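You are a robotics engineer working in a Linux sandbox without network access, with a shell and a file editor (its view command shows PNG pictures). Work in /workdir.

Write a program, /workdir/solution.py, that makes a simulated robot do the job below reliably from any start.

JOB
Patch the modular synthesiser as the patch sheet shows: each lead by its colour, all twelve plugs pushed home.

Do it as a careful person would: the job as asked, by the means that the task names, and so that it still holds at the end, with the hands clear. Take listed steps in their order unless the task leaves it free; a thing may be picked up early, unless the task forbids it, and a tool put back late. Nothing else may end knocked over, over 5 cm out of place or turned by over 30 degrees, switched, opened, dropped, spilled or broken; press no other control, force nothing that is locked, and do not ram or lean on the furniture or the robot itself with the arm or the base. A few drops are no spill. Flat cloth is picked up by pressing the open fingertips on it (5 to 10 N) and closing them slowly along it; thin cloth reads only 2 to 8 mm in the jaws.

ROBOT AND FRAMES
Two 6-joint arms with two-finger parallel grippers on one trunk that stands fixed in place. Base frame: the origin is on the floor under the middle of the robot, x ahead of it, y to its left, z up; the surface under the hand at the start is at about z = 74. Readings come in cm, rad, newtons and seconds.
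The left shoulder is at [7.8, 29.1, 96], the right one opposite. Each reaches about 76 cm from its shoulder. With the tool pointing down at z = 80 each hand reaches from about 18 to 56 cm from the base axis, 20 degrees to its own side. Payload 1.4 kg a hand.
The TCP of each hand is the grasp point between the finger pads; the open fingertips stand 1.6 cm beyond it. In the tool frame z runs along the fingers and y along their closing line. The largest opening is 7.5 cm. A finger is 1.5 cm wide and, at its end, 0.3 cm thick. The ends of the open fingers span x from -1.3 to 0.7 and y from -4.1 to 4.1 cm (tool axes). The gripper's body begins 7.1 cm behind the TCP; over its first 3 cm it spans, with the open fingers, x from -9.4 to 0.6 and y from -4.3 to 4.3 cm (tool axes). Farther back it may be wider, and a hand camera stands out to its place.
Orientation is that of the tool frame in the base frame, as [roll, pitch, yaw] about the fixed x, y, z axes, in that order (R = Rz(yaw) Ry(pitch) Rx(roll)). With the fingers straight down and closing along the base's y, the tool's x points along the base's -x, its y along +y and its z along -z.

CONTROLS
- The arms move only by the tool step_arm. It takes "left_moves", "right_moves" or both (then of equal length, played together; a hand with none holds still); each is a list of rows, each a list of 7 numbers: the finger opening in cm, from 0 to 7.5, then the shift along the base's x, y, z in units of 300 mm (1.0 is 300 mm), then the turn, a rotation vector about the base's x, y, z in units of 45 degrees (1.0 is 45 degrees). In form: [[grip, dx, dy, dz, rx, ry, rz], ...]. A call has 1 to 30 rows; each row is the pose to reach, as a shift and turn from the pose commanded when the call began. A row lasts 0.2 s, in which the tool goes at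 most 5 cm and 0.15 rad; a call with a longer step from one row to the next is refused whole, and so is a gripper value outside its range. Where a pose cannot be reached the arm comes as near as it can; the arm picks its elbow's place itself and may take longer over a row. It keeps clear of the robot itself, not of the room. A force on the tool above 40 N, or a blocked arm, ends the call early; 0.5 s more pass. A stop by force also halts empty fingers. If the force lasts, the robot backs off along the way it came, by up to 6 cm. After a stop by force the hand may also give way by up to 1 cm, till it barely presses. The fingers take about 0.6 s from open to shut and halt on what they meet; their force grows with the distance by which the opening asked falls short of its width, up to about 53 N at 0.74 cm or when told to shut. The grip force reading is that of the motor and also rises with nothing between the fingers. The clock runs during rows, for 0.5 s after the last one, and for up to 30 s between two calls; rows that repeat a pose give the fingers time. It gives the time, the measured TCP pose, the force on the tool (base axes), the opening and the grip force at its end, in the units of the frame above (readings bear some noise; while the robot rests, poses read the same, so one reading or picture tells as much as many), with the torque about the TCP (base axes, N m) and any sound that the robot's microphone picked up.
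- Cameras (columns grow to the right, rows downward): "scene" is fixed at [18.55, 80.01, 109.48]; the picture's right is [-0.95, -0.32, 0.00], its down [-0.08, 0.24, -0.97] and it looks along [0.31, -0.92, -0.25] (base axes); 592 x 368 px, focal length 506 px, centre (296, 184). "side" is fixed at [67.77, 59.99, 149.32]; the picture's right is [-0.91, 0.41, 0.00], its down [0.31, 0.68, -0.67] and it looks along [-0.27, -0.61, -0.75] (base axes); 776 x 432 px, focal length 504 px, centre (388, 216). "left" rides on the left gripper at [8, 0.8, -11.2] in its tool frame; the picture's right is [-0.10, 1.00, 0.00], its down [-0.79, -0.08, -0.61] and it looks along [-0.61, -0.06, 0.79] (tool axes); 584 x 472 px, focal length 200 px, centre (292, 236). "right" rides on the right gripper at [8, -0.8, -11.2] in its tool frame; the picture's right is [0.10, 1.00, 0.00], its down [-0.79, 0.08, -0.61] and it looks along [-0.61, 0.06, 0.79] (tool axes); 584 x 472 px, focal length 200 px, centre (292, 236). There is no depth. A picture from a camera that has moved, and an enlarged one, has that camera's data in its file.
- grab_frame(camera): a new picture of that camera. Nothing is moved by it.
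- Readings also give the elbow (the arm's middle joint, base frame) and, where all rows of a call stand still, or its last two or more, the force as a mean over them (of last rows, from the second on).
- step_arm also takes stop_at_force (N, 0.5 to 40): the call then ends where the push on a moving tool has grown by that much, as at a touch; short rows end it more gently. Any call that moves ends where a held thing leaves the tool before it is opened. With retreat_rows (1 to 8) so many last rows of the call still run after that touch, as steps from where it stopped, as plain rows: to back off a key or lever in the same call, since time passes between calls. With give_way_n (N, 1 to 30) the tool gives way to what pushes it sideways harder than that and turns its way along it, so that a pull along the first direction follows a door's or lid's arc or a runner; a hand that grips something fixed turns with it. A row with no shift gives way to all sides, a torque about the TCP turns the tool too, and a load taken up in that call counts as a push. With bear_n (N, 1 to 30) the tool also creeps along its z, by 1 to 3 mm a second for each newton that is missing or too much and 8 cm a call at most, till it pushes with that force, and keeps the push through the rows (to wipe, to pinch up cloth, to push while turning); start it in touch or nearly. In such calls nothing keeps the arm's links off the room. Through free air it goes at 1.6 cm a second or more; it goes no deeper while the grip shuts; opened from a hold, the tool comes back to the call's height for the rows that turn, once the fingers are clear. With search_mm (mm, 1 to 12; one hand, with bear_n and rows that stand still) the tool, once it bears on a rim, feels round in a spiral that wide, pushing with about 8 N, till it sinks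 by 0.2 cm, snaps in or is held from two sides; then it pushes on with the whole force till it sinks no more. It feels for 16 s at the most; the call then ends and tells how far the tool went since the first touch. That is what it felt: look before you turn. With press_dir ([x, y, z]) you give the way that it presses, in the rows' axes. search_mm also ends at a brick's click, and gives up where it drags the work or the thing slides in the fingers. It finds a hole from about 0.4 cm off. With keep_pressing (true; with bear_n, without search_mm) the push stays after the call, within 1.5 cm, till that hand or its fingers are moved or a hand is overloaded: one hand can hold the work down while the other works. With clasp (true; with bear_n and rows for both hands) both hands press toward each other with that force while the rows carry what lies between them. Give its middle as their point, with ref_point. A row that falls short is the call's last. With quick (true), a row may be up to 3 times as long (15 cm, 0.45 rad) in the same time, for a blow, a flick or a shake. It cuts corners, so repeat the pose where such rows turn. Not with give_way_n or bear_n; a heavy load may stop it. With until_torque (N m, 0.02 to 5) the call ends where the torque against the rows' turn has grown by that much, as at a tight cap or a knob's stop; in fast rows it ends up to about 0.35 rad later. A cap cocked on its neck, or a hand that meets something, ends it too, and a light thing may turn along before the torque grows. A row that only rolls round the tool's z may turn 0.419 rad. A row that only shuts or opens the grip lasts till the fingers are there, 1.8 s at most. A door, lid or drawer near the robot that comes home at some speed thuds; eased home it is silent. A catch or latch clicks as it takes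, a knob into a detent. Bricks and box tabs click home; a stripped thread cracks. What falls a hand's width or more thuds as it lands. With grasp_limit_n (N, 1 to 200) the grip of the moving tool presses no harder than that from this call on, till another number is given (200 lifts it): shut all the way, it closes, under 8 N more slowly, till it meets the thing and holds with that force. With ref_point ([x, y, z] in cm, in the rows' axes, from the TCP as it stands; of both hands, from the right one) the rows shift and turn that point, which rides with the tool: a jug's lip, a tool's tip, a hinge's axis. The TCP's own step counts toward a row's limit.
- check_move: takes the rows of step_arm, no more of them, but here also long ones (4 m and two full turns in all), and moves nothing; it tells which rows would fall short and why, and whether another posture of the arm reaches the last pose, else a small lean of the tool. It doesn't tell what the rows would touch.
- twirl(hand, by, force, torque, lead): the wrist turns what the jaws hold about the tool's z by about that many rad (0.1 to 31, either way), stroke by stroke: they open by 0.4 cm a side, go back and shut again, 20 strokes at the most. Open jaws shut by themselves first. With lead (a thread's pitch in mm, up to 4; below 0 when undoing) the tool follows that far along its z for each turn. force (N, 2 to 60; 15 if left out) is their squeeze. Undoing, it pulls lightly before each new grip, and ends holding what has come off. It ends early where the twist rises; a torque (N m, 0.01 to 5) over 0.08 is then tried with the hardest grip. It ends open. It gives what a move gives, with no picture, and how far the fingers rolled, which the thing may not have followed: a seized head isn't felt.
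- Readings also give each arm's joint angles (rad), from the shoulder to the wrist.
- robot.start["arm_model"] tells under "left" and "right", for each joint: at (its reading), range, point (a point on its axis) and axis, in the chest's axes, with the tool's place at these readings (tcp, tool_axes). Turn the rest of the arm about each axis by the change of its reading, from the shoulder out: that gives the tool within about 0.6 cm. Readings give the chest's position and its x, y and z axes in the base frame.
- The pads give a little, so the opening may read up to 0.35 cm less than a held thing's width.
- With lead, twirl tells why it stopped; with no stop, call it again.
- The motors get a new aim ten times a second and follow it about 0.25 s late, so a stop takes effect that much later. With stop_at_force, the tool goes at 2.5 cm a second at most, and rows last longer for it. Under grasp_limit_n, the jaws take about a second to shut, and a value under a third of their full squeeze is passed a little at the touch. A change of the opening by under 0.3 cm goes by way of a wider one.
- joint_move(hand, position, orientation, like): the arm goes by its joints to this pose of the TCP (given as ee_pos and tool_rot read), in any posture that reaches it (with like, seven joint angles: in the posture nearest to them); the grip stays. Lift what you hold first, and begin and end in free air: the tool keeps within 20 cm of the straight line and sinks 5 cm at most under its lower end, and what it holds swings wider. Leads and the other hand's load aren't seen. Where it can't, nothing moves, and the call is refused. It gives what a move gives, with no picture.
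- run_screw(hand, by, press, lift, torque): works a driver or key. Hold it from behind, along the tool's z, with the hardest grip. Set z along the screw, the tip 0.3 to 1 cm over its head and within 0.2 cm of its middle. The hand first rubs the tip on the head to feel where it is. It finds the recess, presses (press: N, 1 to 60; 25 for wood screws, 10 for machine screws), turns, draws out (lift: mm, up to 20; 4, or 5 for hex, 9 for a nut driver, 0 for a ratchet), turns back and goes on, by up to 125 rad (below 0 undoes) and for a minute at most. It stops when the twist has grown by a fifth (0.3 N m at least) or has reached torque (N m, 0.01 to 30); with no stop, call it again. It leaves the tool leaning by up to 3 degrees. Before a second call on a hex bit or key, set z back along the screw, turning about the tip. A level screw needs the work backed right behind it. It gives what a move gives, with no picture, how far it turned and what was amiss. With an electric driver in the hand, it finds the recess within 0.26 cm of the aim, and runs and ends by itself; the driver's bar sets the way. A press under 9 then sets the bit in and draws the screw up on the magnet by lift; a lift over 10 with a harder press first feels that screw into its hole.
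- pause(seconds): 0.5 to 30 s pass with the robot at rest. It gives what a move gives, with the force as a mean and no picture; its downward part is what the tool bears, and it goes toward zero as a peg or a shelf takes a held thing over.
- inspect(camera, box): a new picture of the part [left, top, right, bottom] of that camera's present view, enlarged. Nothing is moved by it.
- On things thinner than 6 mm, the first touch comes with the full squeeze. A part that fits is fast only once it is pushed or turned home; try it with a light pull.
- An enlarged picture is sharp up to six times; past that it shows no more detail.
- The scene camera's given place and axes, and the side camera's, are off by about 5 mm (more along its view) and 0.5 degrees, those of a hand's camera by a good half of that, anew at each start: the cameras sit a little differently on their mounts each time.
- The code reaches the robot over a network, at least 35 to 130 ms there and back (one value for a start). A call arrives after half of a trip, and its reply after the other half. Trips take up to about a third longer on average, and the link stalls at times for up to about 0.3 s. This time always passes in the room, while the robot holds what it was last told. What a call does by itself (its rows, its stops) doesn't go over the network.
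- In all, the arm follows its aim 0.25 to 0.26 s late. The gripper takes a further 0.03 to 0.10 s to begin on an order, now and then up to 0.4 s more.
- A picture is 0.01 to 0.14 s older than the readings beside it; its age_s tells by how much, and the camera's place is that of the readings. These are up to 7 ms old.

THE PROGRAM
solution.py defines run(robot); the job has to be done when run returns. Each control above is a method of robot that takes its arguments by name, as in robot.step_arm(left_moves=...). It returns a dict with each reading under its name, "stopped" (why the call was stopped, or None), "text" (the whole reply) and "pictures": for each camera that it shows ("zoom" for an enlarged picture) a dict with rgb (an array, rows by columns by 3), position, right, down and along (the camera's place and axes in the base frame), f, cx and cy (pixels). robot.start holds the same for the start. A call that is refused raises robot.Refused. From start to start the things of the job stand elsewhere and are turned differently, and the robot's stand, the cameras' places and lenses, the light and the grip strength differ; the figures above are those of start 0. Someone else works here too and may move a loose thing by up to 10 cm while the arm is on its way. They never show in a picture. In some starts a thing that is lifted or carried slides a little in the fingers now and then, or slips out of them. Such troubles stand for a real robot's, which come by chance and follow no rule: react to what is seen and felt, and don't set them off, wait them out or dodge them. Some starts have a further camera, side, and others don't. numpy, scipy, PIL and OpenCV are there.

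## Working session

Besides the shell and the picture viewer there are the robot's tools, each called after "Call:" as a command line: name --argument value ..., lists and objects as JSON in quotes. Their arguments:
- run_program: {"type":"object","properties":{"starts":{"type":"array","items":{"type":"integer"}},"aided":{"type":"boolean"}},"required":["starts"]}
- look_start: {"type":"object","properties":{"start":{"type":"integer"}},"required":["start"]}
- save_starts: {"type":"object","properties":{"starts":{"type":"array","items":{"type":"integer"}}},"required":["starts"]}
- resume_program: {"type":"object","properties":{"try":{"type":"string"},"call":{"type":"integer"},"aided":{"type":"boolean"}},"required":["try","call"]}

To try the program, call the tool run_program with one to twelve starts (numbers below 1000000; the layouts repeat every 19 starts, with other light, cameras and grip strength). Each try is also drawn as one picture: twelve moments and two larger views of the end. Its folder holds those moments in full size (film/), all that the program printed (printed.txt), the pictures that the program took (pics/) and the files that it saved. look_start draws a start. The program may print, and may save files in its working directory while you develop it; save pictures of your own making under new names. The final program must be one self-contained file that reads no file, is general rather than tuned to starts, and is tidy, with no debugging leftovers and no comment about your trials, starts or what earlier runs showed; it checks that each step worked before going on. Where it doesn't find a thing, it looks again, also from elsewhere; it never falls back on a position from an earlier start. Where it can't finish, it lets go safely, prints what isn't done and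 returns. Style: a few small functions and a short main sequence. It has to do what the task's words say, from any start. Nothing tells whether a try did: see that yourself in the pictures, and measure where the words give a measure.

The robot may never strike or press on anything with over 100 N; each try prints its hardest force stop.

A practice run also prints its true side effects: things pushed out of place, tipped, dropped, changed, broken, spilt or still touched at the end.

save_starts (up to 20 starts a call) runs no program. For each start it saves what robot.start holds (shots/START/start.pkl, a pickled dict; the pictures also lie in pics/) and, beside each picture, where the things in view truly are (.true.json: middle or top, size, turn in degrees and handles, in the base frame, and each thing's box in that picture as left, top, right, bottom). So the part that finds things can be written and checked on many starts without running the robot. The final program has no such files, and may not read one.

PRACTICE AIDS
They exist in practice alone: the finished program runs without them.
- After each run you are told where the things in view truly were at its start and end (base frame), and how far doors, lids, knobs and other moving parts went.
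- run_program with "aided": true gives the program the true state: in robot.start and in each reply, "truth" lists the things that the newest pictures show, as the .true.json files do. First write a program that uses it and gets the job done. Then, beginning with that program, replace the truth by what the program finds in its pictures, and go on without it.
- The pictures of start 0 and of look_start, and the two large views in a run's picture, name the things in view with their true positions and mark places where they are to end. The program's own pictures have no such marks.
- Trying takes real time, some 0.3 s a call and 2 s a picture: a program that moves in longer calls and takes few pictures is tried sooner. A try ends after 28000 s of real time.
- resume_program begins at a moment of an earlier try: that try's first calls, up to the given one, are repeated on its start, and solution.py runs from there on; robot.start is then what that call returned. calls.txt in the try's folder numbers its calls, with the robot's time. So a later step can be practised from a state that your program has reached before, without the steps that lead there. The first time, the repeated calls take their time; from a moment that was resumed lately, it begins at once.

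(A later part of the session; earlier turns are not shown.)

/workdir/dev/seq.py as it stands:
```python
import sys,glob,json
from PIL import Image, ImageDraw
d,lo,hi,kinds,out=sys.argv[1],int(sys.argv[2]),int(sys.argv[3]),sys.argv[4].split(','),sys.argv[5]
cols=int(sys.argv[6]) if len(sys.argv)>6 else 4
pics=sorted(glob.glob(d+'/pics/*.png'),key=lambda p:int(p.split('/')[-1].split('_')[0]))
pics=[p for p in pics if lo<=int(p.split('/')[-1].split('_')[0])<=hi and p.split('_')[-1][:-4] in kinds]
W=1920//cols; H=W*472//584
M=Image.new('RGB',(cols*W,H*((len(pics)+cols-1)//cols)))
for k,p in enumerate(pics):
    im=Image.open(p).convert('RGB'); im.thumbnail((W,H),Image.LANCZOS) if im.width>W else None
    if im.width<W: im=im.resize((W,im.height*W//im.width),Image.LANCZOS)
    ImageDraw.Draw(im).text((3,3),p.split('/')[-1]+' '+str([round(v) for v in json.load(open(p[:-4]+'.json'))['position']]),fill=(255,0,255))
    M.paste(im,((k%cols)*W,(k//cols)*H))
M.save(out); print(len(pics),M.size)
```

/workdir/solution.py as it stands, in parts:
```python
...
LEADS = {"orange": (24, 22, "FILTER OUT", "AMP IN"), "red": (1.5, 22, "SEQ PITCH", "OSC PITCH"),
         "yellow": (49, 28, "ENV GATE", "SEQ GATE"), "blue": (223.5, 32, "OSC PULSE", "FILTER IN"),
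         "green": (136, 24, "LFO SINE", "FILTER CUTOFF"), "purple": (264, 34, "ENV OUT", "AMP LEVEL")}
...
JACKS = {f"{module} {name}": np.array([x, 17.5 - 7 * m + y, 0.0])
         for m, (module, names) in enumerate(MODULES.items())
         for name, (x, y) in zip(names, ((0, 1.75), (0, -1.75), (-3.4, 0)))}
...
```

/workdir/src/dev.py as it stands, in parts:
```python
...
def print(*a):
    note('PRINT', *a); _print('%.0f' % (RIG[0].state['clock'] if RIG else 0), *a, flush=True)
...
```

View /workdir/tmp/s1.png

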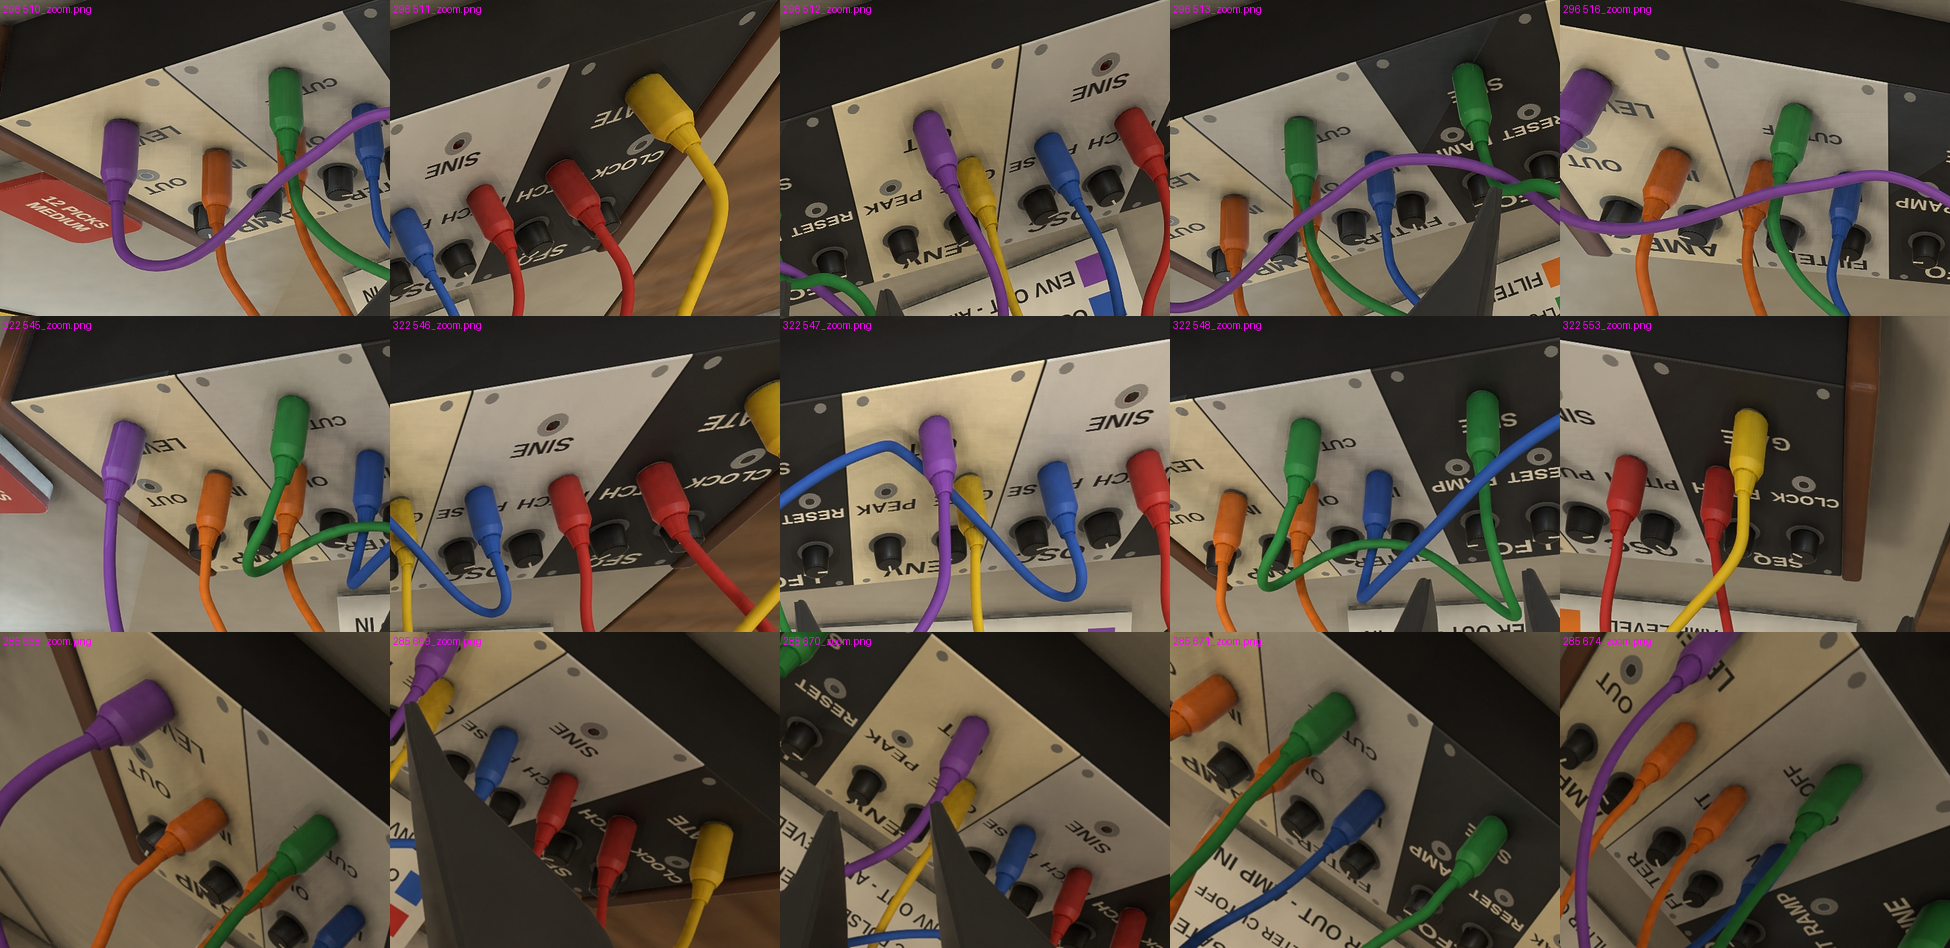

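View /workdir/runs/035_start285/film.png

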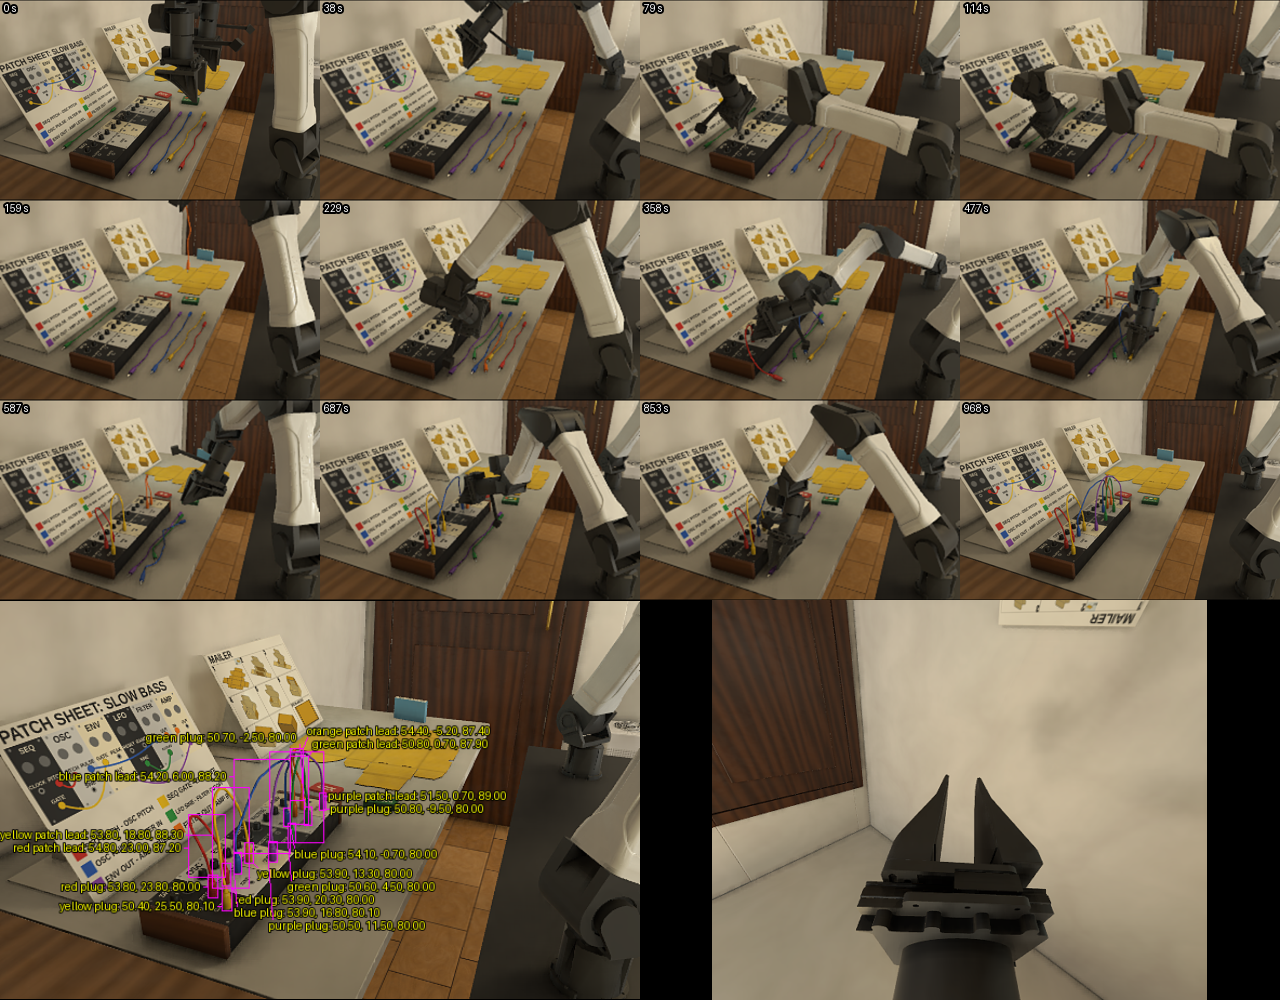

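```bash
cd /workdir && sed -n 1,75p runs/035_start285/calls.txt | cut -c1-90 | paste - - - ; ls runs/035_start285/film; python3 dev/seq.py runs/035_start285 8 100 zoom,left,right,scene tmp/s1.png 7
```

```text
1 3.4 s step_arm	2 7.0 s step_arm	3 7.7 s step_arm
4 7.8 s grab_frame	5 9.0 s inspect	6 13.7 s step_arm
7 13.8 s grab_frame	8 17.7 s step_arm	9 20.9 s step_arm
10 21.6 s step_arm	11 21.7 s grab_frame	12 22.1 s inspect
13 22.4 s inspect	14 30.0 s step_arm	15 33.0 s step_arm
16 33.8 s step_arm	17 38.4 s step_arm	18 39.1 s step_arm
19 39.2 s grab_frame	20 43.0 s step_arm	21 43.1 s grab_frame
22 43.5 s inspect	23 45.2 s step_arm	24 45.9 s step_arm
25 47.1 s step_arm	26 47.9 s step_arm	27 48.8 s step_arm
28 49.6 s joint_move	29 51.0 s step_arm	30 51.9 s step_arm
31 53.3 s step_arm	32 54.1 s step_arm	33 58.6 s step_arm
34 59.4 s step_arm	35 59.4 s grab_frame	36 59.5 s inspect
37 64.5 s step_arm	38 65.3 s step_arm	39 65.3 s grab_frame
40 68.4 s step_arm	41 69.2 s step_arm	42 69.2 s grab_frame
43 69.6 s inspect	44 69.9 s inspect	45 78.5 s step_arm
46 79.3 s step_arm	47 79.3 s grab_frame	48 79.6 s inspect
49 81.0 s step_arm	50 82.0 s step_arm	51 84.9 s step_arm
52 87.5 s step_arm	53 88.2 s step_arm	54 88.3 s grab_frame
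55 88.3 s inspect	56 93.3 s step_arm	57 94.1 s step_arm
58 94.1 s grab_frame	59 97.8 s step_arm	60 100.5 s step_arm
61 100.6 s grab_frame	62 101.0 s inspect	63 101.3 s inspect
64 108.5 s step_arm	65 109.3 s step_arm	66 109.4 s grab_frame
67 109.7 s inspect	68 111.5 s step_arm	69 112.3 s step_arm
70 114.4 s step_arm	71 115.4 s step_arm	72 116.4 s step_arm
73 117.9 s step_arm	74 118.7 s step_arm	75 121.9 s step_arm
00_0s.png
01_38s.png
02_79s.png
03_114s.png
04_159s.png
05_229s.png
06_358s.png
07_477s.png
08_587s.png
09_687s.png
10_853s.png
11_968s.png
27 (1918, 884)
```

View /workdir/tmp/s1.png

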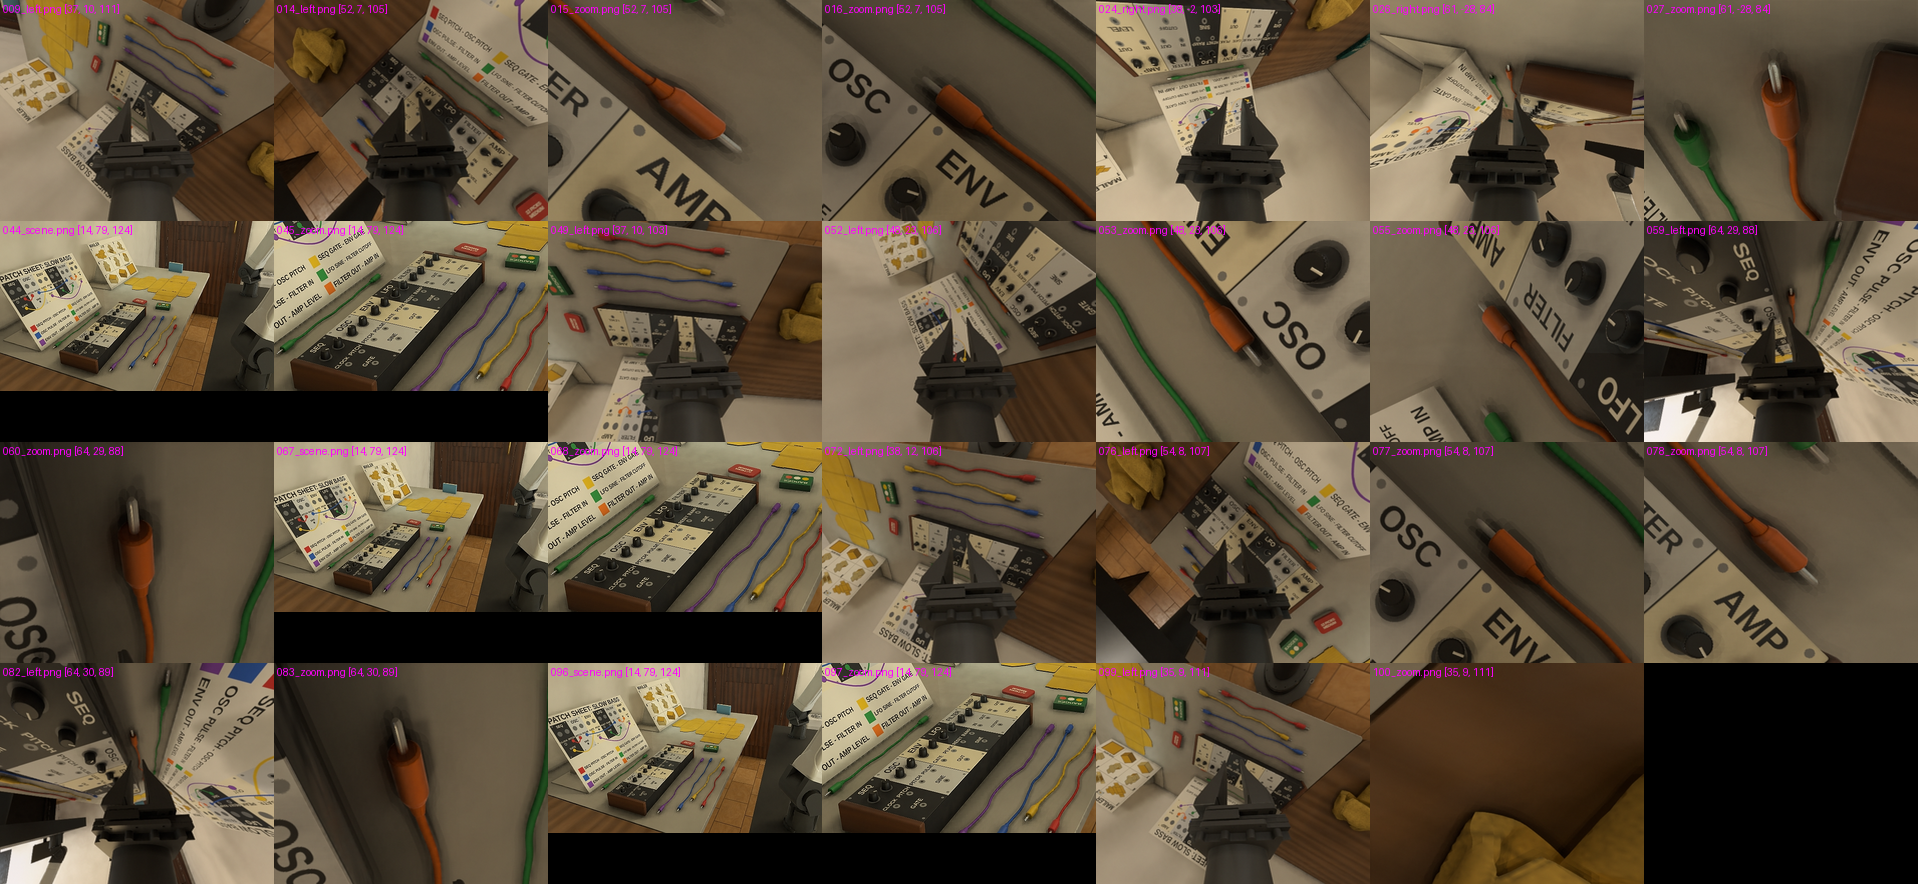

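Call:
run_program --starts '[307,328,311,316,317,319,321,304,325,339,308,313]'

```text
start 307: the program ran to its end; ended at 963 s after 623 calls; force stops 0; side effects: none; picture: runs/036_start307/film.png
truly, at the start (base frame, cm): red patch lead middle [28.6, -10.2, 74.3]; red plug middle [28.5, 3.0, 74.6], turned 0.0 degrees; red plug middle [28.5, -23.4, 74.6], turned 180.0 degrees; yellow patch lead middle [31.3, -6.5, 74.3]; yellow plug middle [30.7, 9.7, 74.6], turned -178.0 degrees; yellow plug middle [32.1, -22.7, 74.6], turned 3.0 degrees; blue patch lead middle [35.3, -9.1, 74.3]; blue plug middle [35.4, 9.1, 74.6], turned 180.0 degrees; blue plug middle [35.4, -27.3, 74.6], turned 0.0 degrees; green patch lead middle [66.3, -11.9, 74.3]; green plug middle [66.7, 2.3, 74.6], turned -2.0 degrees; green plug middle [65.7, -26.1, 74.6], turned 178.0 degrees; purple patch lead middle [40.8, -11.1, 74.3]; purple plug middle [41.8, 8.1, 74.6], turned 176.0 degrees; purple plug middle [39.9, -30.3, 74.6], turned -2.0 degrees; orange patch lead middle [62.6, -5.6, 74.3]
truly, at the end (base frame, cm): red patch lead middle [50.7, 5.9, 86.8]; red plug middle [50.4, 9.6, 80.0], turned 0.0 degrees; red plug middle [50.4, 6.1, 80.1], turned 114.0 degrees; yellow patch lead middle [49.6, 4.4, 88.4]; yellow plug middle [47.0, 11.3, 80.0], turned 4.0 degrees; yellow plug middle [50.4, -0.9, 80.0], turned 115.0 degrees; blue patch lead middle [50.8, -5.4, 88.9]; blue plug middle [50.4, 2.6, 80.0], turned 91.0 degrees; blue plug middle [50.5, -14.9, 80.0], turned 157.0 degrees; green patch lead middle [47.8, -13.1, 87.9]; green plug middle [47.1, -9.7, 80.0], turned -76.0 degrees; green plug middle [47.1, -16.7, 80.0], turned -107.0 degrees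; purple patch lead middle [47.4, -11.2, 85.3]; purple plug middle [47.0, -2.7, 80.1], turned -135.0 degrees; purple plug middle [47.1, -23.7, 80.0], turned 27.0 degrees; orange patch lead middle [50.0, -19.6, 87.3]
Trouble: the right arm stopped on its way: it fell behind its aim
Trouble: the jaws didn't close on the plug alone
All twelve plugs are home.

start 328: the program ran to its end; ended at 905 s after 573 calls; force stops 0; side effects: none; picture: runs/036_start328/film.png
truly, at the start (base frame, cm): red patch lead middle [33.0, -2.0, 74.3]; red plug middle [33.1, 11.2, 74.6], turned 0.0 degrees; red plug middle [32.8, -15.2, 74.6], turned 179.0 degrees; yellow patch lead middle [36.0, 1.4, 74.3]; yellow plug middle [35.9, 17.6, 74.6], turned -179.0 degrees; yellow plug middle [36.4, -14.8, 74.6], turned 1.0 degrees; blue patch lead middle [38.6, -4.7, 74.3]; blue plug middle [39.7, 13.5, 74.6], turned 176.0 degrees; blue plug middle [37.7, -22.9, 74.6], turned -3.0 degrees; green patch lead middle [65.1, -11.6, 74.5]; green plug middle [60.8, 1.9, 74.6], turned 16.0 degrees; green plug middle [67.9, -25.5, 74.6], turned -171.0 degrees; purple patch lead middle [42.8, -7.5, 74.3]; purple plug middle [42.7, 11.7, 74.6], turned 179.0 degrees; purple plug middle [42.9, -26.7, 74.6], turned 1.0 degrees; orange patch lead middle [65.0, 3.0, 74.3]
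truly, at the end (base frame, cm): red patch lead middle [52.3, 10.4, 86.9]; red plug middle [51.8, 14.0, 80.1], turned 10.0 degrees; red plug middle [51.8, 10.4, 80.0], turned 117.0 degrees; yellow patch lead middle [51.3, 8.8, 88.3]; yellow plug middle [48.4, 15.7, 80.0], turned -5.0 degrees; yellow plug middle [51.9, 3.5, 80.0], turned 126.0 degrees; blue patch lead middle [52.6, -1.0, 88.9]; blue plug middle [51.9, 7.0, 80.0], turned 63.0 degrees; blue plug middle [52.1, -10.5, 80.0], turned 176.0 degrees; green patch lead middle [49.0, -8.0, 87.8]; green plug middle [48.6, -5.3, 80.0], turned -89.0 degrees; green plug middle [48.7, -12.3, 80.0], turned -80.0 degrees; purple patch lead middle [49.4, -8.0, 89.0]; purple plug middle [48.5, 1.7, 80.0], turned 39.0 degrees; purple plug middle [48.7, -19.3, 80.1], turned -162.0 degrees; orange patch lead middle [53.9, -14.7, 86.9]
Trouble: the green plug isn't where it was seen
Trouble: the green plug isn't where it was seen
All twelve plugs are home.

start 311: the program ran to its end; ended at 620 s after 415 calls; force stops 0; side effects: none; picture: runs/036_start311/film.png
truly, at the start (base frame, cm): red patch lead middle [30.1, 25.6, 74.3]; red plug middle [20.8, 35.0, 74.6], turned 45.0 degrees; red plug middle [39.3, 16.2, 74.6], turned -136.0 degrees; yellow patch lead middle [31.3, 28.5, 74.3]; yellow plug middle [19.9, 40.0, 74.6], turned -135.0 degrees; yellow plug middle [42.8, 17.1, 74.6], turned 45.0 degrees; blue patch lead middle [34.9, 29.1, 74.3]; blue plug middle [22.1, 42.1, 74.6], turned -135.0 degrees; blue plug middle [47.9, 16.3, 74.6], turned 45.0 degrees; green patch lead middle [61.8, 45.6, 74.3]; green plug middle [52.0, 55.8, 74.6], turned 44.0 degrees; green plug middle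 [71.6, 35.3, 74.6], turned -137.0 degrees; purple patch lead middle [38.9, 31.3, 74.3]; purple plug middle [25.6, 45.2, 74.6], turned -137.0 degrees; purple plug middle [52.3, 17.5, 74.6], turned 45.0 degrees; orange patch lead middle [50.1, 53.4, 74.3]
truly, at the end (base frame, cm): red patch lead middle [35.5, 51.7, 86.7]; red plug middle [32.6, 53.6, 80.0], turned 88.0 degrees; red plug middle [35.0, 51.0, 80.0], turned -121.0 degrees; yellow patch lead middle [35.7, 49.8, 88.3]; yellow plug middle [28.9, 52.6, 80.0], turned 5.0 degrees; yellow plug middle [39.7, 45.8, 80.0], turned -80.0 degrees; blue patch lead middle [43.8, 41.9, 89.1]; blue plug middle [37.3, 48.4, 80.0], turned 57.0 degrees; blue plug middle [49.0, 35.4, 80.0], turned -161.0 degrees; green patch lead middle [47.0, 34.3, 87.4]; green plug middle [47.7, 31.8, 80.0], turned -22.0 degrees; green plug middle [43.0, 37.0, 80.0], turned -100.0 degrees; purple patch lead middle [46.5, 35.0, 88.9]; purple plug middle [38.3, 42.2, 80.0], turned 38.0 degrees; purple plug middle [52.3, 26.6, 80.0], turned -165.0 degrees; orange patch lead middle [54.2, 30.8, 87.0]
All twelve plugs are home.

start 316: the program ran to its end; ended at 825 s after 550 calls; force stops 0; side effects: none; picture: runs/036_start316/film.png
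truly, at the start (base frame, cm): red patch lead middle [32.9, -10.4, 74.3]; red plug middle [32.7, 2.8, 74.6], turned 1.0 degrees; red plug middle [33.0, -23.5, 74.6], turned -180.0 degrees; yellow patch lead middle [36.9, -3.5, 74.3]; yellow plug middle [37.2, 12.7, 74.6], turned 179.0 degrees; yellow plug middle [36.8, -19.7, 74.6], turned 0.0 degrees; blue patch lead middle [40.3, -4.1, 74.3]; blue plug middle [40.4, 14.1, 74.6], turned 180.0 degrees; blue plug middle [40.4, -22.3, 74.6], turned 0.0 degrees; green patch lead middle [71.4, -0.1, 74.3]; green plug middle [71.8, 14.1, 74.6], turned -1.0 degrees; green plug middle [71.0, -14.3, 74.6], turned 178.0 degrees; purple patch lead middle [43.3, -4.7, 74.3]; purple plug middle [43.3, 14.5, 74.6], turned 179.0 degrees; purple plug middle [43.3, -23.9, 74.6], turned 1.0 degrees; orange patch lead middle [67.9, 5.9, 74.3]
truly, at the end (base frame, cm): red patch lead middle [54.0, 5.6, 87.0]; red plug middle [53.6, 9.1, 80.1], turned 11.0 degrees; red plug middle [53.5, 5.5, 80.0], turned 126.0 degrees; yellow patch lead middle [52.8, 4.0, 88.4]; yellow plug middle [50.3, 10.9, 80.1], turned -5.0 degrees; yellow plug middle [53.3, -1.4, 80.0], turned 120.0 degrees; blue patch lead middle [53.7, -5.9, 88.9]; blue plug middle [53.4, 2.1, 80.0], turned 73.0 degrees; blue plug middle [52.8, -15.4, 80.0], turned 177.0 degrees; green patch lead middle [48.8, -14.6, 87.7]; green plug middle [49.6, -10.1, 80.1], turned -99.0 degrees; green plug middle [49.3, -17.1, 80.1], turned -118.0 degrees; purple patch lead middle [50.8, -12.7, 88.8]; purple plug middle [49.8, -3.1, 80.1], turned 46.0 degrees; purple plug middle [49.1, -24.1, 80.1], turned -168.0 degrees; orange patch lead middle [52.1, -20.4, 87.5]
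Trouble: the right arm stopped on its way: stopped in row 18 (right hand): the held thing left the tool; the commanded pose is now the measured one
All twelve plugs are home.

start 317: the program ran to its end; ended at 1144 s after 775 calls; force stops 2, the hardest at 53 N; side effects: none; picture: runs/036_start317/film.png
truly, at the start (base frame, cm): red patch lead middle [29.9, 24.9, 74.3]; red plug middle [20.9, 34.6, 74.6], turned 43.0 degrees; red plug middle [38.8, 15.1, 74.6], turned -138.0 degrees; yellow patch lead middle [34.9, 24.9, 74.3]; yellow plug middle [23.6, 36.5, 74.6], turned -136.0 degrees; yellow plug middle [46.3, 13.4, 74.6], turned 45.0 degrees; blue patch lead middle [38.5, 25.6, 74.3]; blue plug middle [25.7, 38.5, 74.6], turned -135.0 degrees; blue plug middle [51.4, 12.8, 74.6], turned 45.0 degrees; green patch lead middle [58.2, 48.3, 74.3]; green plug middle [48.1, 58.3, 74.6], turned 45.0 degrees; green plug middle [68.2, 38.2, 74.6], turned -135.0 degrees; purple patch lead middle [41.0, 27.3, 74.3]; purple plug middle [27.4, 40.9, 74.6], turned -136.0 degrees; purple plug middle [54.6, 13.8, 74.6], turned 46.0 degrees; orange patch lead middle [60.5, 40.8, 74.3]
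truly, at the end (base frame, cm): red patch lead middle [40.8, 40.4, 86.7]; red plug middle [38.1, 42.9, 80.0], turned 61.0 degrees; red plug middle [40.7, 40.6, 80.0], turned -167.0 degrees; yellow patch lead middle [41.8, 40.0, 88.1]; yellow plug middle [34.5, 41.5, 80.0], turned 56.0 degrees; yellow plug middle [46.0, 36.0, 80.0], turned -150.0 degrees; blue patch lead middle [50.8, 32.7, 89.0]; blue plug middle [43.4, 38.3, 80.0], turned 56.0 degrees; blue plug middle [56.5, 26.8, 80.0], turned 169.0 degrees; green patch lead middle [53.7, 25.3, 87.8]; green plug middle [50.3, 27.7, 80.0], turned -11.0 degrees; green plug middle [55.6, 23.0, 80.0], turned -58.0 degrees; purple patch lead middle [53.3, 26.1, 89.0]; purple plug middle [60.8, 18.4, 80.0], turned -130.0 degrees; purple plug middle [45.0, 32.3, 80.0], turned 81.0 degrees; orange patch lead middle [61.5, 22.5, 87.2]
Trouble: the jaws didn't close on the plug alone
Trouble: the jaws didn't close on the plug alone
Trouble: the left arm stopped on its way: stopped in row 6 (left hand): the force on the tool passed its limit at 53 N (the readings are from after the stop); the commanded pose is now the measured one
Trouble: the jaws didn't close on the plug alone
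Trouble: the jaws didn't close on the plug alone
Trouble: the jaws didn't close on the plug alone
All twelve plugs are home.

start 319: the program ran to its end; ended at 820 s after 536 calls; force stops 0; side effects: none; picture: runs/036_start319/film.png
truly, at the start (base frame, cm): red patch lead middle [33.4, -8.0, 74.3]; red plug middle [33.8, 5.2, 74.6], turned -2.0 degrees; red plug middle [32.8, -21.2, 74.6], turned 178.0 degrees; yellow patch lead middle [36.4, -7.1, 74.3]; yellow plug middle [37.1, 9.1, 74.6], turned 177.0 degrees; yellow plug middle [35.9, -23.3, 74.6], turned -2.0 degrees; blue patch lead middle [40.3, -9.1, 74.3]; blue plug middle [40.4, 9.1, 74.6], turned 180.0 degrees; blue plug middle [40.4, -27.3, 74.6], turned 0.0 degrees; green patch lead middle [71.0, -6.5, 74.3]; green plug middle [70.8, 7.7, 74.6], turned 1.0 degrees; green plug middle [71.1, -20.7, 74.6], turned -180.0 degrees; purple patch lead middle [43.9, -13.9, 74.3]; purple plug middle [43.3, 5.3, 74.6], turned -180.0 degrees; purple plug middle [44.5, -33.1, 74.6], turned 3.0 degrees; orange patch lead middle [67.6, -6.4, 74.3]
truly, at the end (base frame, cm): red patch lead middle [54.0, 4.4, 86.9]; red plug middle [53.3, 7.8, 80.0], turned 12.0 degrees; red plug middle [53.6, 4.3, 80.0], turned 123.0 degrees; yellow patch lead middle [53.3, 2.5, 88.2]; yellow plug middle [49.8, 9.2, 80.0], turned 11.0 degrees; yellow plug middle [54.3, -2.7, 80.0], turned 108.0 degrees; blue patch lead middle [55.5, -7.0, 88.9]; blue plug middle [54.0, 0.8, 80.1], turned 67.0 degrees; blue plug middle [55.6, -16.6, 80.0], turned 180.0 degrees; green patch lead middle [52.4, -15.0, 88.0]; green plug middle [51.7, -11.7, 80.1], turned -100.0 degrees; green plug middle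 [52.4, -18.7, 80.1], turned -68.0 degrees; purple patch lead middle [53.0, -14.3, 88.9]; purple plug middle [51.0, -4.7, 80.0], turned 65.0 degrees; purple plug middle [53.0, -25.6, 80.0], turned -166.0 degrees; orange patch lead middle [56.3, -19.4, 86.4]
All twelve plugs are home.

start 321: the program ran to its end; ended at 802 s after 550 calls; force stops 1, the hardest at 50 N; side effects: none; picture: runs/036_start321/film.png
truly, at the start (base frame, cm): red patch lead middle [33.0, -17.5, 74.3]; red plug middle [32.7, -4.3, 74.6], turned 2.0 degrees; red plug middle [33.2, -30.7, 74.6], turned -179.0 degrees; yellow patch lead middle [36.3, -13.5, 74.3]; yellow plug middle [36.5, 2.7, 74.6], turned 179.0 degrees; yellow plug middle [36.3, -29.7, 74.6], turned 0.0 degrees; blue patch lead middle [39.8, -19.7, 74.3]; blue plug middle [39.6, -1.5, 74.6], turned -180.0 degrees; blue plug middle [40.1, -37.9, 74.6], turned 1.0 degrees; green patch lead middle [70.3, -12.0, 74.3]; green plug middle [70.2, 2.2, 74.6], turned 0.0 degrees; green plug middle [70.2, -26.2, 74.6], turned 180.0 degrees; purple patch lead middle [42.9, -15.1, 74.3]; purple plug middle [42.7, 4.1, 74.6], turned 179.0 degrees; purple plug middle [43.1, -34.3, 74.6], turned 2.0 degrees; orange patch lead middle [67.1, -18.5, 74.3]
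truly, at the end (base frame, cm): red patch lead middle [53.0, -1.6, 86.8]; red plug middle [52.5, 1.9, 80.0], turned 6.0 degrees; red plug middle [52.4, -1.6, 80.0], turned 141.0 degrees; yellow patch lead middle [51.4, -1.9, 88.5]; yellow plug middle [49.1, 3.7, 80.0], turned 45.0 degrees; yellow plug middle [52.2, -8.6, 80.0], turned -175.0 degrees; blue patch lead middle [52.3, -14.6, 89.0]; blue plug middle [52.3, -5.1, 80.0], turned -14.0 degrees; blue plug middle [51.9, -22.6, 80.1], turned 139.0 degrees; green patch lead middle [48.4, -22.3, 87.5]; green plug middle [48.6, -17.2, 80.1], turned -99.0 degrees; green plug middle [48.5, -24.3, 80.1], turned -47.0 degrees; purple patch lead middle [48.2, -20.1, 89.0]; purple plug middle [48.8, -10.3, 80.0], turned 41.0 degrees; purple plug middle [48.3, -31.3, 80.0], turned -166.0 degrees; orange patch lead middle [52.3, -26.2, 87.1]
Trouble: the right arm stopped on its way: stopped in row 6 (right hand): the force on the tool passed its limit at 50 N (the readings are from after the stop); the commanded pose is now the measured one
All twelve plugs are home.

start 304: the program ran to its end; ended at 1819 s after 1146 calls; force stops 1, the hardest at 40 N; side effects: none; picture: runs/036_start304/film.png
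truly, at the start (base frame, cm): red patch lead middle [33.1, 4.4, 74.3]; red plug middle [33.0, 17.6, 74.6], turned 1.0 degrees; red plug middle [33.1, -8.8, 74.6], turned 180.0 degrees; yellow patch lead middle [36.3, -0.7, 74.3]; yellow plug middle [37.4, 15.4, 74.6], turned 176.0 degrees; yellow plug middle [35.4, -16.9, 74.6], turned -3.0 degrees; blue patch lead middle [39.9, 3.8, 74.3]; blue plug middle [39.6, 22.0, 74.6], turned -179.0 degrees; blue plug middle [40.4, -14.4, 74.6], turned 2.0 degrees; green patch lead middle [70.3, 8.0, 74.3]; green plug middle [70.2, 22.2, 74.6], turned 0.0 degrees; green plug middle [70.2, -6.2, 74.6], turned 180.0 degrees; purple patch lead middle [44.5, 6.2, 74.3]; purple plug middle [44.9, 25.4, 74.6], turned 177.0 degrees; purple plug middle [44.1, -13.0, 74.6], turned 0.0 degrees; orange patch lead middle [65.2, 2.6, 74.3]
truly, at the end (base frame, cm): red patch lead middle [54.9, 20.2, 86.8]; red plug middle [53.8, 23.8, 80.0], turned 10.0 degrees; red plug middle [53.8, 20.2, 80.1], turned 130.0 degrees; yellow patch lead middle [52.9, 20.5, 88.1]; yellow plug middle [50.4, 25.5, 80.0], turned -91.0 degrees; yellow plug middle [53.8, 13.2, 80.0], turned -24.0 degrees; blue patch lead middle [50.8, 7.0, 81.9]; blue plug middle [53.8, 16.7, 80.0], turned -10.0 degrees; blue plug middle [53.7, -0.8, 80.0], turned 96.0 degrees; green patch lead middle [51.4, -1.1, 87.0]; green plug middle [50.3, -2.5, 80.0], turned -112.0 degrees; green plug middle [50.3, 4.5, 80.0], turned -138.0 degrees; purple patch lead middle [50.7, 1.7, 88.9]; purple plug middle [50.3, 11.5, 80.0], turned 88.0 degrees; purple plug middle [50.3, -9.5, 80.0], turned -168.0 degrees; orange patch lead middle [53.0, -8.2, 83.5]
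Trouble: the jaws didn't close on the plug alone
Trouble: the jaws didn't close on the plug alone
Trouble: the left arm stopped on its way: it fell behind its aim
Trouble: the jaws didn't close on the plug alone
Trouble: the jaws didn't close on the plug alone
Trouble: the jaws didn't close on the plug alone
Trouble: the jaws didn't close on the plug alone
Trouble: the jaws didn't close on the plug alone
Trouble: the orange plug isn't where it was seen
Trouble: the jaws didn't close on the plug alone
Trouble: the jaws didn't close on the plug alone
Trouble: the jaws didn't close on the plug alone
Trouble: the jaws didn't close on the plug alone
Trouble: no loose orange plug is in view
Trouble: no loose orange plug is in view
Trouble: no loose orange plug is in view
Trouble: no loose orange plug is in view
Trouble: no loose orange plug is in view
Trouble: the jaws didn't close on the plug alone
Trouble: the jaws didn't close on the plug alone
All twelve plugs are home.

start 325: the program ran to its end; ended at 763 s after 491 calls; force stops 0; side effects: none; picture: runs/036_start325/film.png
truly, at the start (base frame, cm): red patch lead middle [33.9, 19.8, 74.3]; red plug middle [24.5, 29.1, 74.6], turned 46.0 degrees; red plug middle [43.2, 10.5, 74.6], turned -135.0 degrees; yellow patch lead middle [32.3, 27.0, 74.3]; yellow plug middle [21.1, 38.7, 74.6], turned -136.0 degrees; yellow plug middle [43.6, 15.4, 74.6], turned 44.0 degrees; blue patch lead middle [34.9, 29.2, 74.3]; blue plug middle [22.1, 42.1, 74.6], turned -135.0 degrees; blue plug middle [47.9, 16.3, 74.6], turned 45.0 degrees; green patch lead middle [54.6, 51.8, 74.3]; green plug middle [44.5, 61.8, 74.6], turned 45.0 degrees; green plug middle [64.6, 41.7, 74.6], turned -135.0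 degrees; purple patch lead middle [37.5, 30.8, 74.3]; purple plug middle [23.9, 44.4, 74.6], turned -136.0 degrees; purple plug middle [51.1, 17.3, 74.6], turned 46.0 degrees; orange patch lead middle [54.0, 48.2, 74.3]
truly, at the end (base frame, cm): red patch lead middle [40.6, 48.2, 85.9]; red plug middle [36.7, 49.9, 80.0], turned 60.0 degrees; red plug middle [39.0, 47.3, 80.0], turned -157.0 degrees; yellow patch lead middle [39.8, 46.7, 88.2]; yellow plug middle [32.9, 49.0, 80.0], turned 61.0 degrees; yellow plug middle [43.6, 42.0, 80.0], turned -91.0 degrees; blue patch lead middle [48.4, 38.0, 88.9]; blue plug middle [41.3, 44.6, 80.1], turned 45.0 degrees; blue plug middle [52.8, 31.4, 80.0], turned -156.0 degrees; green patch lead middle [50.7, 30.0, 87.5]; green plug middle [46.8, 33.2, 80.0], turned -23.0 degrees; green plug middle [51.4, 27.9, 80.0], turned -103.0 degrees; purple patch lead middle [48.5, 31.4, 83.7]; purple plug middle [42.1, 38.5, 80.0], turned 43.0 degrees; purple plug middle [55.9, 22.6, 80.0], turned -140.0 degrees; orange patch lead middle [57.5, 26.7, 87.3]
All twelve plugs are home.

start 339: the program ran to its end; ended at 848 s after 533 calls; force stops 0; side effects: none; picture: runs/036_start339/film.png
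truly, at the start (base frame, cm): red patch lead middle [36.7, 17.4, 74.3]; red plug middle [27.4, 26.8, 74.6], turned 45.0 degrees; red plug middle [45.8, 7.9, 74.6], turned -136.0 degrees; yellow patch lead middle [37.2, 22.2, 74.3]; yellow plug middle [25.7, 33.5, 74.6], turned -135.0 degrees; yellow plug middle [48.9, 11.0, 74.6], turned 46.0 degrees; blue patch lead middle [42.9, 19.7, 74.3]; blue plug middle [30.4, 33.0, 74.6], turned -137.0 degrees; blue plug middle [55.4, 6.5, 74.6], turned 44.0 degrees; green patch lead middle [57.1, 49.8, 74.3]; green plug middle [47.1, 59.9, 74.6], turned 45.0 degrees; green plug middle [67.0, 39.6, 74.6], turned -136.0 degrees; purple patch lead middle [41.8, 25.6, 74.3]; purple plug middle [28.4, 39.4, 74.6], turned -137.0 degrees; purple plug middle [55.2, 11.8, 74.6], turned 45.0 degrees; orange patch lead middle [62.5, 39.0, 74.3]
truly, at the end (base frame, cm): red patch lead middle [45.7, 38.2, 87.2]; red plug middle [43.3, 40.1, 80.0], turned 49.0 degrees; red plug middle [45.8, 37.6, 80.0], turned 174.0 degrees; yellow patch lead middle [46.4, 36.2, 88.4]; yellow plug middle [39.7, 38.9, 80.0], turned 46.0 degrees; yellow plug middle [50.8, 32.7, 80.0], turned -160.0 degrees; blue patch lead middle [55.2, 28.6, 89.0]; blue plug middle [48.3, 35.1, 80.0], turned 56.0 degrees; blue plug middle [60.7, 22.8, 80.0], turned 142.0 degrees; green patch lead middle [58.7, 20.9, 87.5]; green plug middle [54.5, 24.1, 80.0], turned -31.0 degrees; green plug middle [59.5, 19.1, 80.0], turned -102.0 degrees; purple patch lead middle [57.9, 22.1, 89.0]; purple plug middle [49.6, 29.0, 80.0], turned 64.0 degrees; purple plug middle [64.4, 14.2, 80.0], turned 150.0 degrees; orange patch lead middle [66.4, 18.5, 86.6]
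All twelve plugs are home.

start 308: the program ran to its end; ended at 804 s after 511 calls; force stops 0; side effects: none; picture: runs/036_start308/film.png
truly, at the start (base frame, cm): red patch lead middle [28.0, -1.0, 74.3]; red plug middle [28.3, 12.2, 74.6], turned -1.0 degrees; red plug middle [27.5, -14.2, 74.6], turned 178.0 degrees; yellow patch lead middle [31.7, 7.8, 74.3]; yellow plug middle [31.2, 24.0, 74.6], turned -179.0 degrees; yellow plug middle [32.2, -8.4, 74.6], turned 2.0 degrees; blue patch lead middle [33.9, -0.2, 74.3]; blue plug middle [35.1, 17.9, 74.6], turned 176.0 degrees; blue plug middle [32.8, -18.4, 74.6], turned -3.0 degrees; green patch lead middle [66.5, -6.4, 74.3]; green plug middle [65.7, 7.8, 74.6], turned 3.0 degrees; green plug middle [67.2, -20.5, 74.6], turned -177.0 degrees; purple patch lead middle [37.2, -1.8, 74.3]; purple plug middle [38.5, 17.3, 74.6], turned 175.0 degrees; purple plug middle [36.0, -21.0, 74.6], turned -3.0 degrees; orange patch lead middle [62.3, 0.9, 74.3]
truly, at the end (base frame, cm): red patch lead middle [50.7, 13.6, 86.9]; red plug middle [50.0, 17.1, 80.0], turned 12.0 degrees; red plug middle [50.2, 13.6, 80.0], turned 124.0 degrees; yellow patch lead middle [49.5, 11.9, 88.3]; yellow plug middle [46.5, 18.7, 80.0], turned 10.0 degrees; yellow plug middle [50.5, 6.6, 80.0], turned 120.0 degrees; blue patch lead middle [51.3, 2.1, 88.9]; blue plug middle [50.4, 10.1, 80.0], turned 74.0 degrees; blue plug middle [51.2, -7.4, 80.0], turned 175.0 degrees; green patch lead middle [47.4, -5.0, 87.8]; green plug middle [47.6, -2.3, 80.0], turned -81.0 degrees; green plug middle [47.9, -9.3, 80.1], turned -90.0 degrees; purple patch lead middle [48.6, -5.0, 88.9]; purple plug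 middle [47.2, 4.7, 80.0], turned 63.0 degrees; purple plug middle [48.3, -16.3, 80.1], turned 180.0 degrees; orange patch lead middle [52.5, -12.3, 87.5]
Trouble: the green plug isn't seen to sit well in the jaws
All twelve plugs are home.

start 313: the program ran to its end; ended at 1005 s after 652 calls; force stops 0; side effects: none; picture: runs/036_start313/film.png
truly, at the start (base frame, cm): red patch lead middle [33.5, -11.8, 74.3]; red plug middle [34.0, 1.4, 74.6], turned -2.0 degrees; red plug middle [32.8, -25.0, 74.6], turned 177.0 degrees; yellow patch lead middle [36.5, -0.2, 74.3]; yellow plug middle [36.3, 16.0, 74.6], turned -179.0 degrees; yellow plug middle [36.9, -16.4, 74.6], turned 2.0 degrees; blue patch lead middle [40.3, -4.1, 74.3]; blue plug middle [40.4, 14.1, 74.6], turned 180.0 degrees; blue plug middle [40.4, -22.3, 74.6], turned 0.0 degrees; green patch lead middle [69.7, -12.5, 74.3]; green plug middle [69.6, 1.7, 74.6], turned 1.0 degrees; green plug middle [69.7, -26.7, 74.6], turned 180.0 degrees; purple patch lead middle [44.3, -3.1, 74.3]; purple plug middle [45.1, 16.1, 74.6], turned 176.0 degrees; purple plug middle [43.6, -22.2, 74.6], turned -1.0 degrees; orange patch lead middle [67.3, -1.3, 74.3]
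truly, at the end (base frame, cm): red patch lead middle [54.5, 10.0, 87.0]; red plug middle [53.5, 13.1, 80.0], turned 15.0 degrees; red plug middle [53.7, 9.6, 80.0], turned 128.0 degrees; yellow patch lead middle [53.3, 7.9, 88.3]; yellow plug middle [50.0, 14.7, 80.0], turned 0.0 degrees; yellow plug middle [54.2, 2.6, 80.0], turned 109.0 degrees; blue patch lead middle [55.1, -1.7, 88.9]; blue plug middle [54.0, 6.1, 80.0], turned 80.0 degrees; blue plug middle [55.1, -11.3, 80.0], turned 173.0 degrees; green patch lead middle [51.0, -10.7, 87.8]; green plug middle [51.3, -6.3, 80.0], turned -79.0 degrees; green plug middle [51.8, -13.3, 80.1], turned -39.0 degrees; purple patch lead middle [50.6, -9.2, 88.9]; purple plug middle [50.9, 0.7, 80.0], turned 59.0 degrees; purple plug middle [52.2, -20.3, 80.0], turned -163.0 degrees; orange patch lead middle [56.9, -18.1, 86.8]
Trouble: the jaws didn't close on the plug alone
Trouble: the green plug didn't enter FILTER CUTOFF
All twelve plugs are home.
```

```bash
cd /workdir && cmp solution.py old/final_035.py && echo "solution.py is the tried file" && cat > dev/t126.py <<'E'
from t121 import *
from S import *
T={307:dict(red=[(50.4,9.6),(50.4,6.1)],yellow=[(47.0,11.3),(50.4,-0.9)],blue=[(50.4,2.6),(50.5,-14.9)],green=[(47.1,-9.7),(47.1,-16.7)],purple=[(47.0,-2.7),(47.1,-23.7)]),
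328:dict(red=[(51.8,14.0),(51.8,10.4)],yellow=[(48.4,15.7),(51.9,3.5)],blue=[(51.9,7.0),(52.1,-10.5)],green=[(48.6,-5.3),(48.7,-12.3)],purple=[(48.5,1.7),(48.7,-19.3)]),
311:dict(red=[(32.6,53.6),(35.0,51.0)],yellow=[(28.9,52.6),(39.7,45.8)],blue=[(37.3,48.4),(49.0,35.4)],green=[(47.7,31.8),(43.0,37.0)],purple=[(38.3,42.2),(52.3,26.6)]),
316:dict(red=[(53.6,9.1),(53.5,5.5)],yellow=[(50.3,10.9),(53.3,-1.4)],blue=[(53.4,2.1),(52.8,-15.4)],green=[(49.6,-10.1),(49.3,-17.1)],purple=[(49.8,-3.1),(49.1,-24.1)]),
317:dict(red=[(38.1,42.9),(40.7,40.6)],yellow=[(34.5,41.5),(46.0,36.0)],blue=[(43.4,38.3),(56.5,26.8)],green=[(50.3,27.7),(55.6,23.0)],purple=[(60.8,18.4),(45.0,32.3)]),
319:dict(red=[(53.3,7.8),(53.6,4.3)],yellow=[(49.8,9.2),(54.3,-2.7)],blue=[(54.0,0.8),(55.6,-16.6)],green=[(51.7,-11.7),(52.4,-18.7)],purple=[(51.0,-4.7),(53.0,-25.6)]),
321:dict(red=[(52.5,1.9),(52.4,-1.6)],yellow=[(49.1,3.7),(52.2,-8.6)],blue=[(52.3,-5.1),(51.9,-22.6)],green=[(48.6,-17.2),(48.5,-24.3)],purple=[(48.8,-10.3),(48.3,-31.3)]),
304:dict(red=[(53.8,23.8),(53.8,20.2)],yellow=[(50.4,25.5),(53.8,13.2)],blue=[(53.8,16.7),(53.7,-0.8)],green=[(50.3,-2.5),(50.3,4.5)],purple=[(50.3,11.5),(50.3,-9.5)]),
325:dict(red=[(36.7,49.9),(39.0,47.3)],yellow=[(32.9,49.0),(43.6,42.0)],blue=[(41.3,44.6),(52.8,31.4)],green=[(46.8,33.2),(51.4,27.9)],purple=[(42.1,38.5),(55.9,22.6)]),
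339:dict(red=[(43.3,40.1),(45.8,37.6)],yellow=[(39.7,38.9),(50.8,32.7)],blue=[(48.3,35.1),(60.7,22.8)],green=[(54.5,24.1),(59.5,19.1)],purple=[(49.6,29.0),(64.4,14.2)]),
308:dict(red=[(50.0,17.1),(50.2,13.6)],yellow=[(46.5,18.7),(50.5,6.6)],blue=[(50.4,10.1),(51.2,-7.4)],green=[(47.6,-2.3),(47.9,-9.3)],purple=[(47.2,4.7),(48.3,-16.3)]),
313:dict(red=[(53.5,13.1),(53.7,9.6)],yellow=[(50.0,14.7),(54.2,2.6)],blue=[(54.0,6.1),(55.1,-11.3)],green=[(51.3,-6.3),(51.8,-13.3)],purple=[(50.9,0.7),(52.2,-20.3)])}
for s,t in T.items():
    A=np.array([p for c in t for p in sorted(t[c],key=lambda p:-p[1])]); B=np.array([p for c in t for p in sorted((JACKS[j][:2] for j in LEADS[c][2:]),key=lambda p:-p[1])])
    a,b=(A-A.mean(0))@[1,1j],(B-B.mean(0))@[1,1j]; r=(a*b.conj()).sum(); r/=abs(r)
    print(s,'worst distance from its jack %.2f cm'%abs(a-r*b).max())
E
OMP_NUM_THREADS=1 python3 dev/t126.py; OMP_NUM_THREADS=1 python3 dev/endheights.py 036
```

```text
solution.py is the tried file
307 worst distance from its jack 0.04 cm
328 worst distance from its jack 0.09 cm
311 worst distance from its jack 0.05 cm
316 worst distance from its jack 0.06 cm
317 worst distance from its jack 0.05 cm
319 worst distance from its jack 0.07 cm
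321 worst distance from its jack 0.08 cm
304 worst distance from its jack 0.07 cm
325 worst distance from its jack 0.08 cm
339 worst distance from its jack 0.06 cm
308 worst distance from its jack 0.05 cm
313 worst distance from its jack 0.05 cm
304 FILTER OUT [] AMP IN [-0.0, 0.0, 0.0] | others n 12 median 0.01 min -0.03 max 0.11
307 FILTER OUT [0.03] AMP IN [0.0, -0.0, -0.0] | others n 15 median 0.02 min -0.04 max 0.09
308 FILTER OUT [0.12] AMP IN [0.0, 0.0, 0.06] | others n 14 median 0.04 min 0.00 max 0.08
311 FILTER OUT [0.05] AMP IN [0.0] | others n 12 median 0.03 min -0.03 max 0.09
313 FILTER OUT [0.04] AMP IN [0.0, 0.02] | others n 15 median 0.03 min 0.01 max 0.07
316 FILTER OUT [0.2] AMP IN [0.01, 0.01, 0.04] | others n 19 median 0.04 min -0.00 max 0.16
317 FILTER OUT [] AMP IN [0.02] | others n 22 median 0.03 min -0.03 max 0.07
319 FILTER OUT [0.02] AMP IN [-0.0, 0.01, 0.02] | others n 15 median 0.02 min 0.00 max 0.15
321 FILTER OUT [0.05] AMP IN [0.01, 0.01] | others n 14 median 0.04 min 0.00 max 0.18
325 FILTER OUT [0.04] AMP IN [-0.0] | others n 13 median 0.03 min -0.02 max 0.05
328 FILTER OUT [-0.06, -0.07] AMP IN [0.01] | others n 12 median 0.04 min -0.01 max 0.07
339 FILTER OUT [0.04] AMP IN [0.01, -0.01, 0.0] | others n 18 median 0.03 min -0.02 max 0.14
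```

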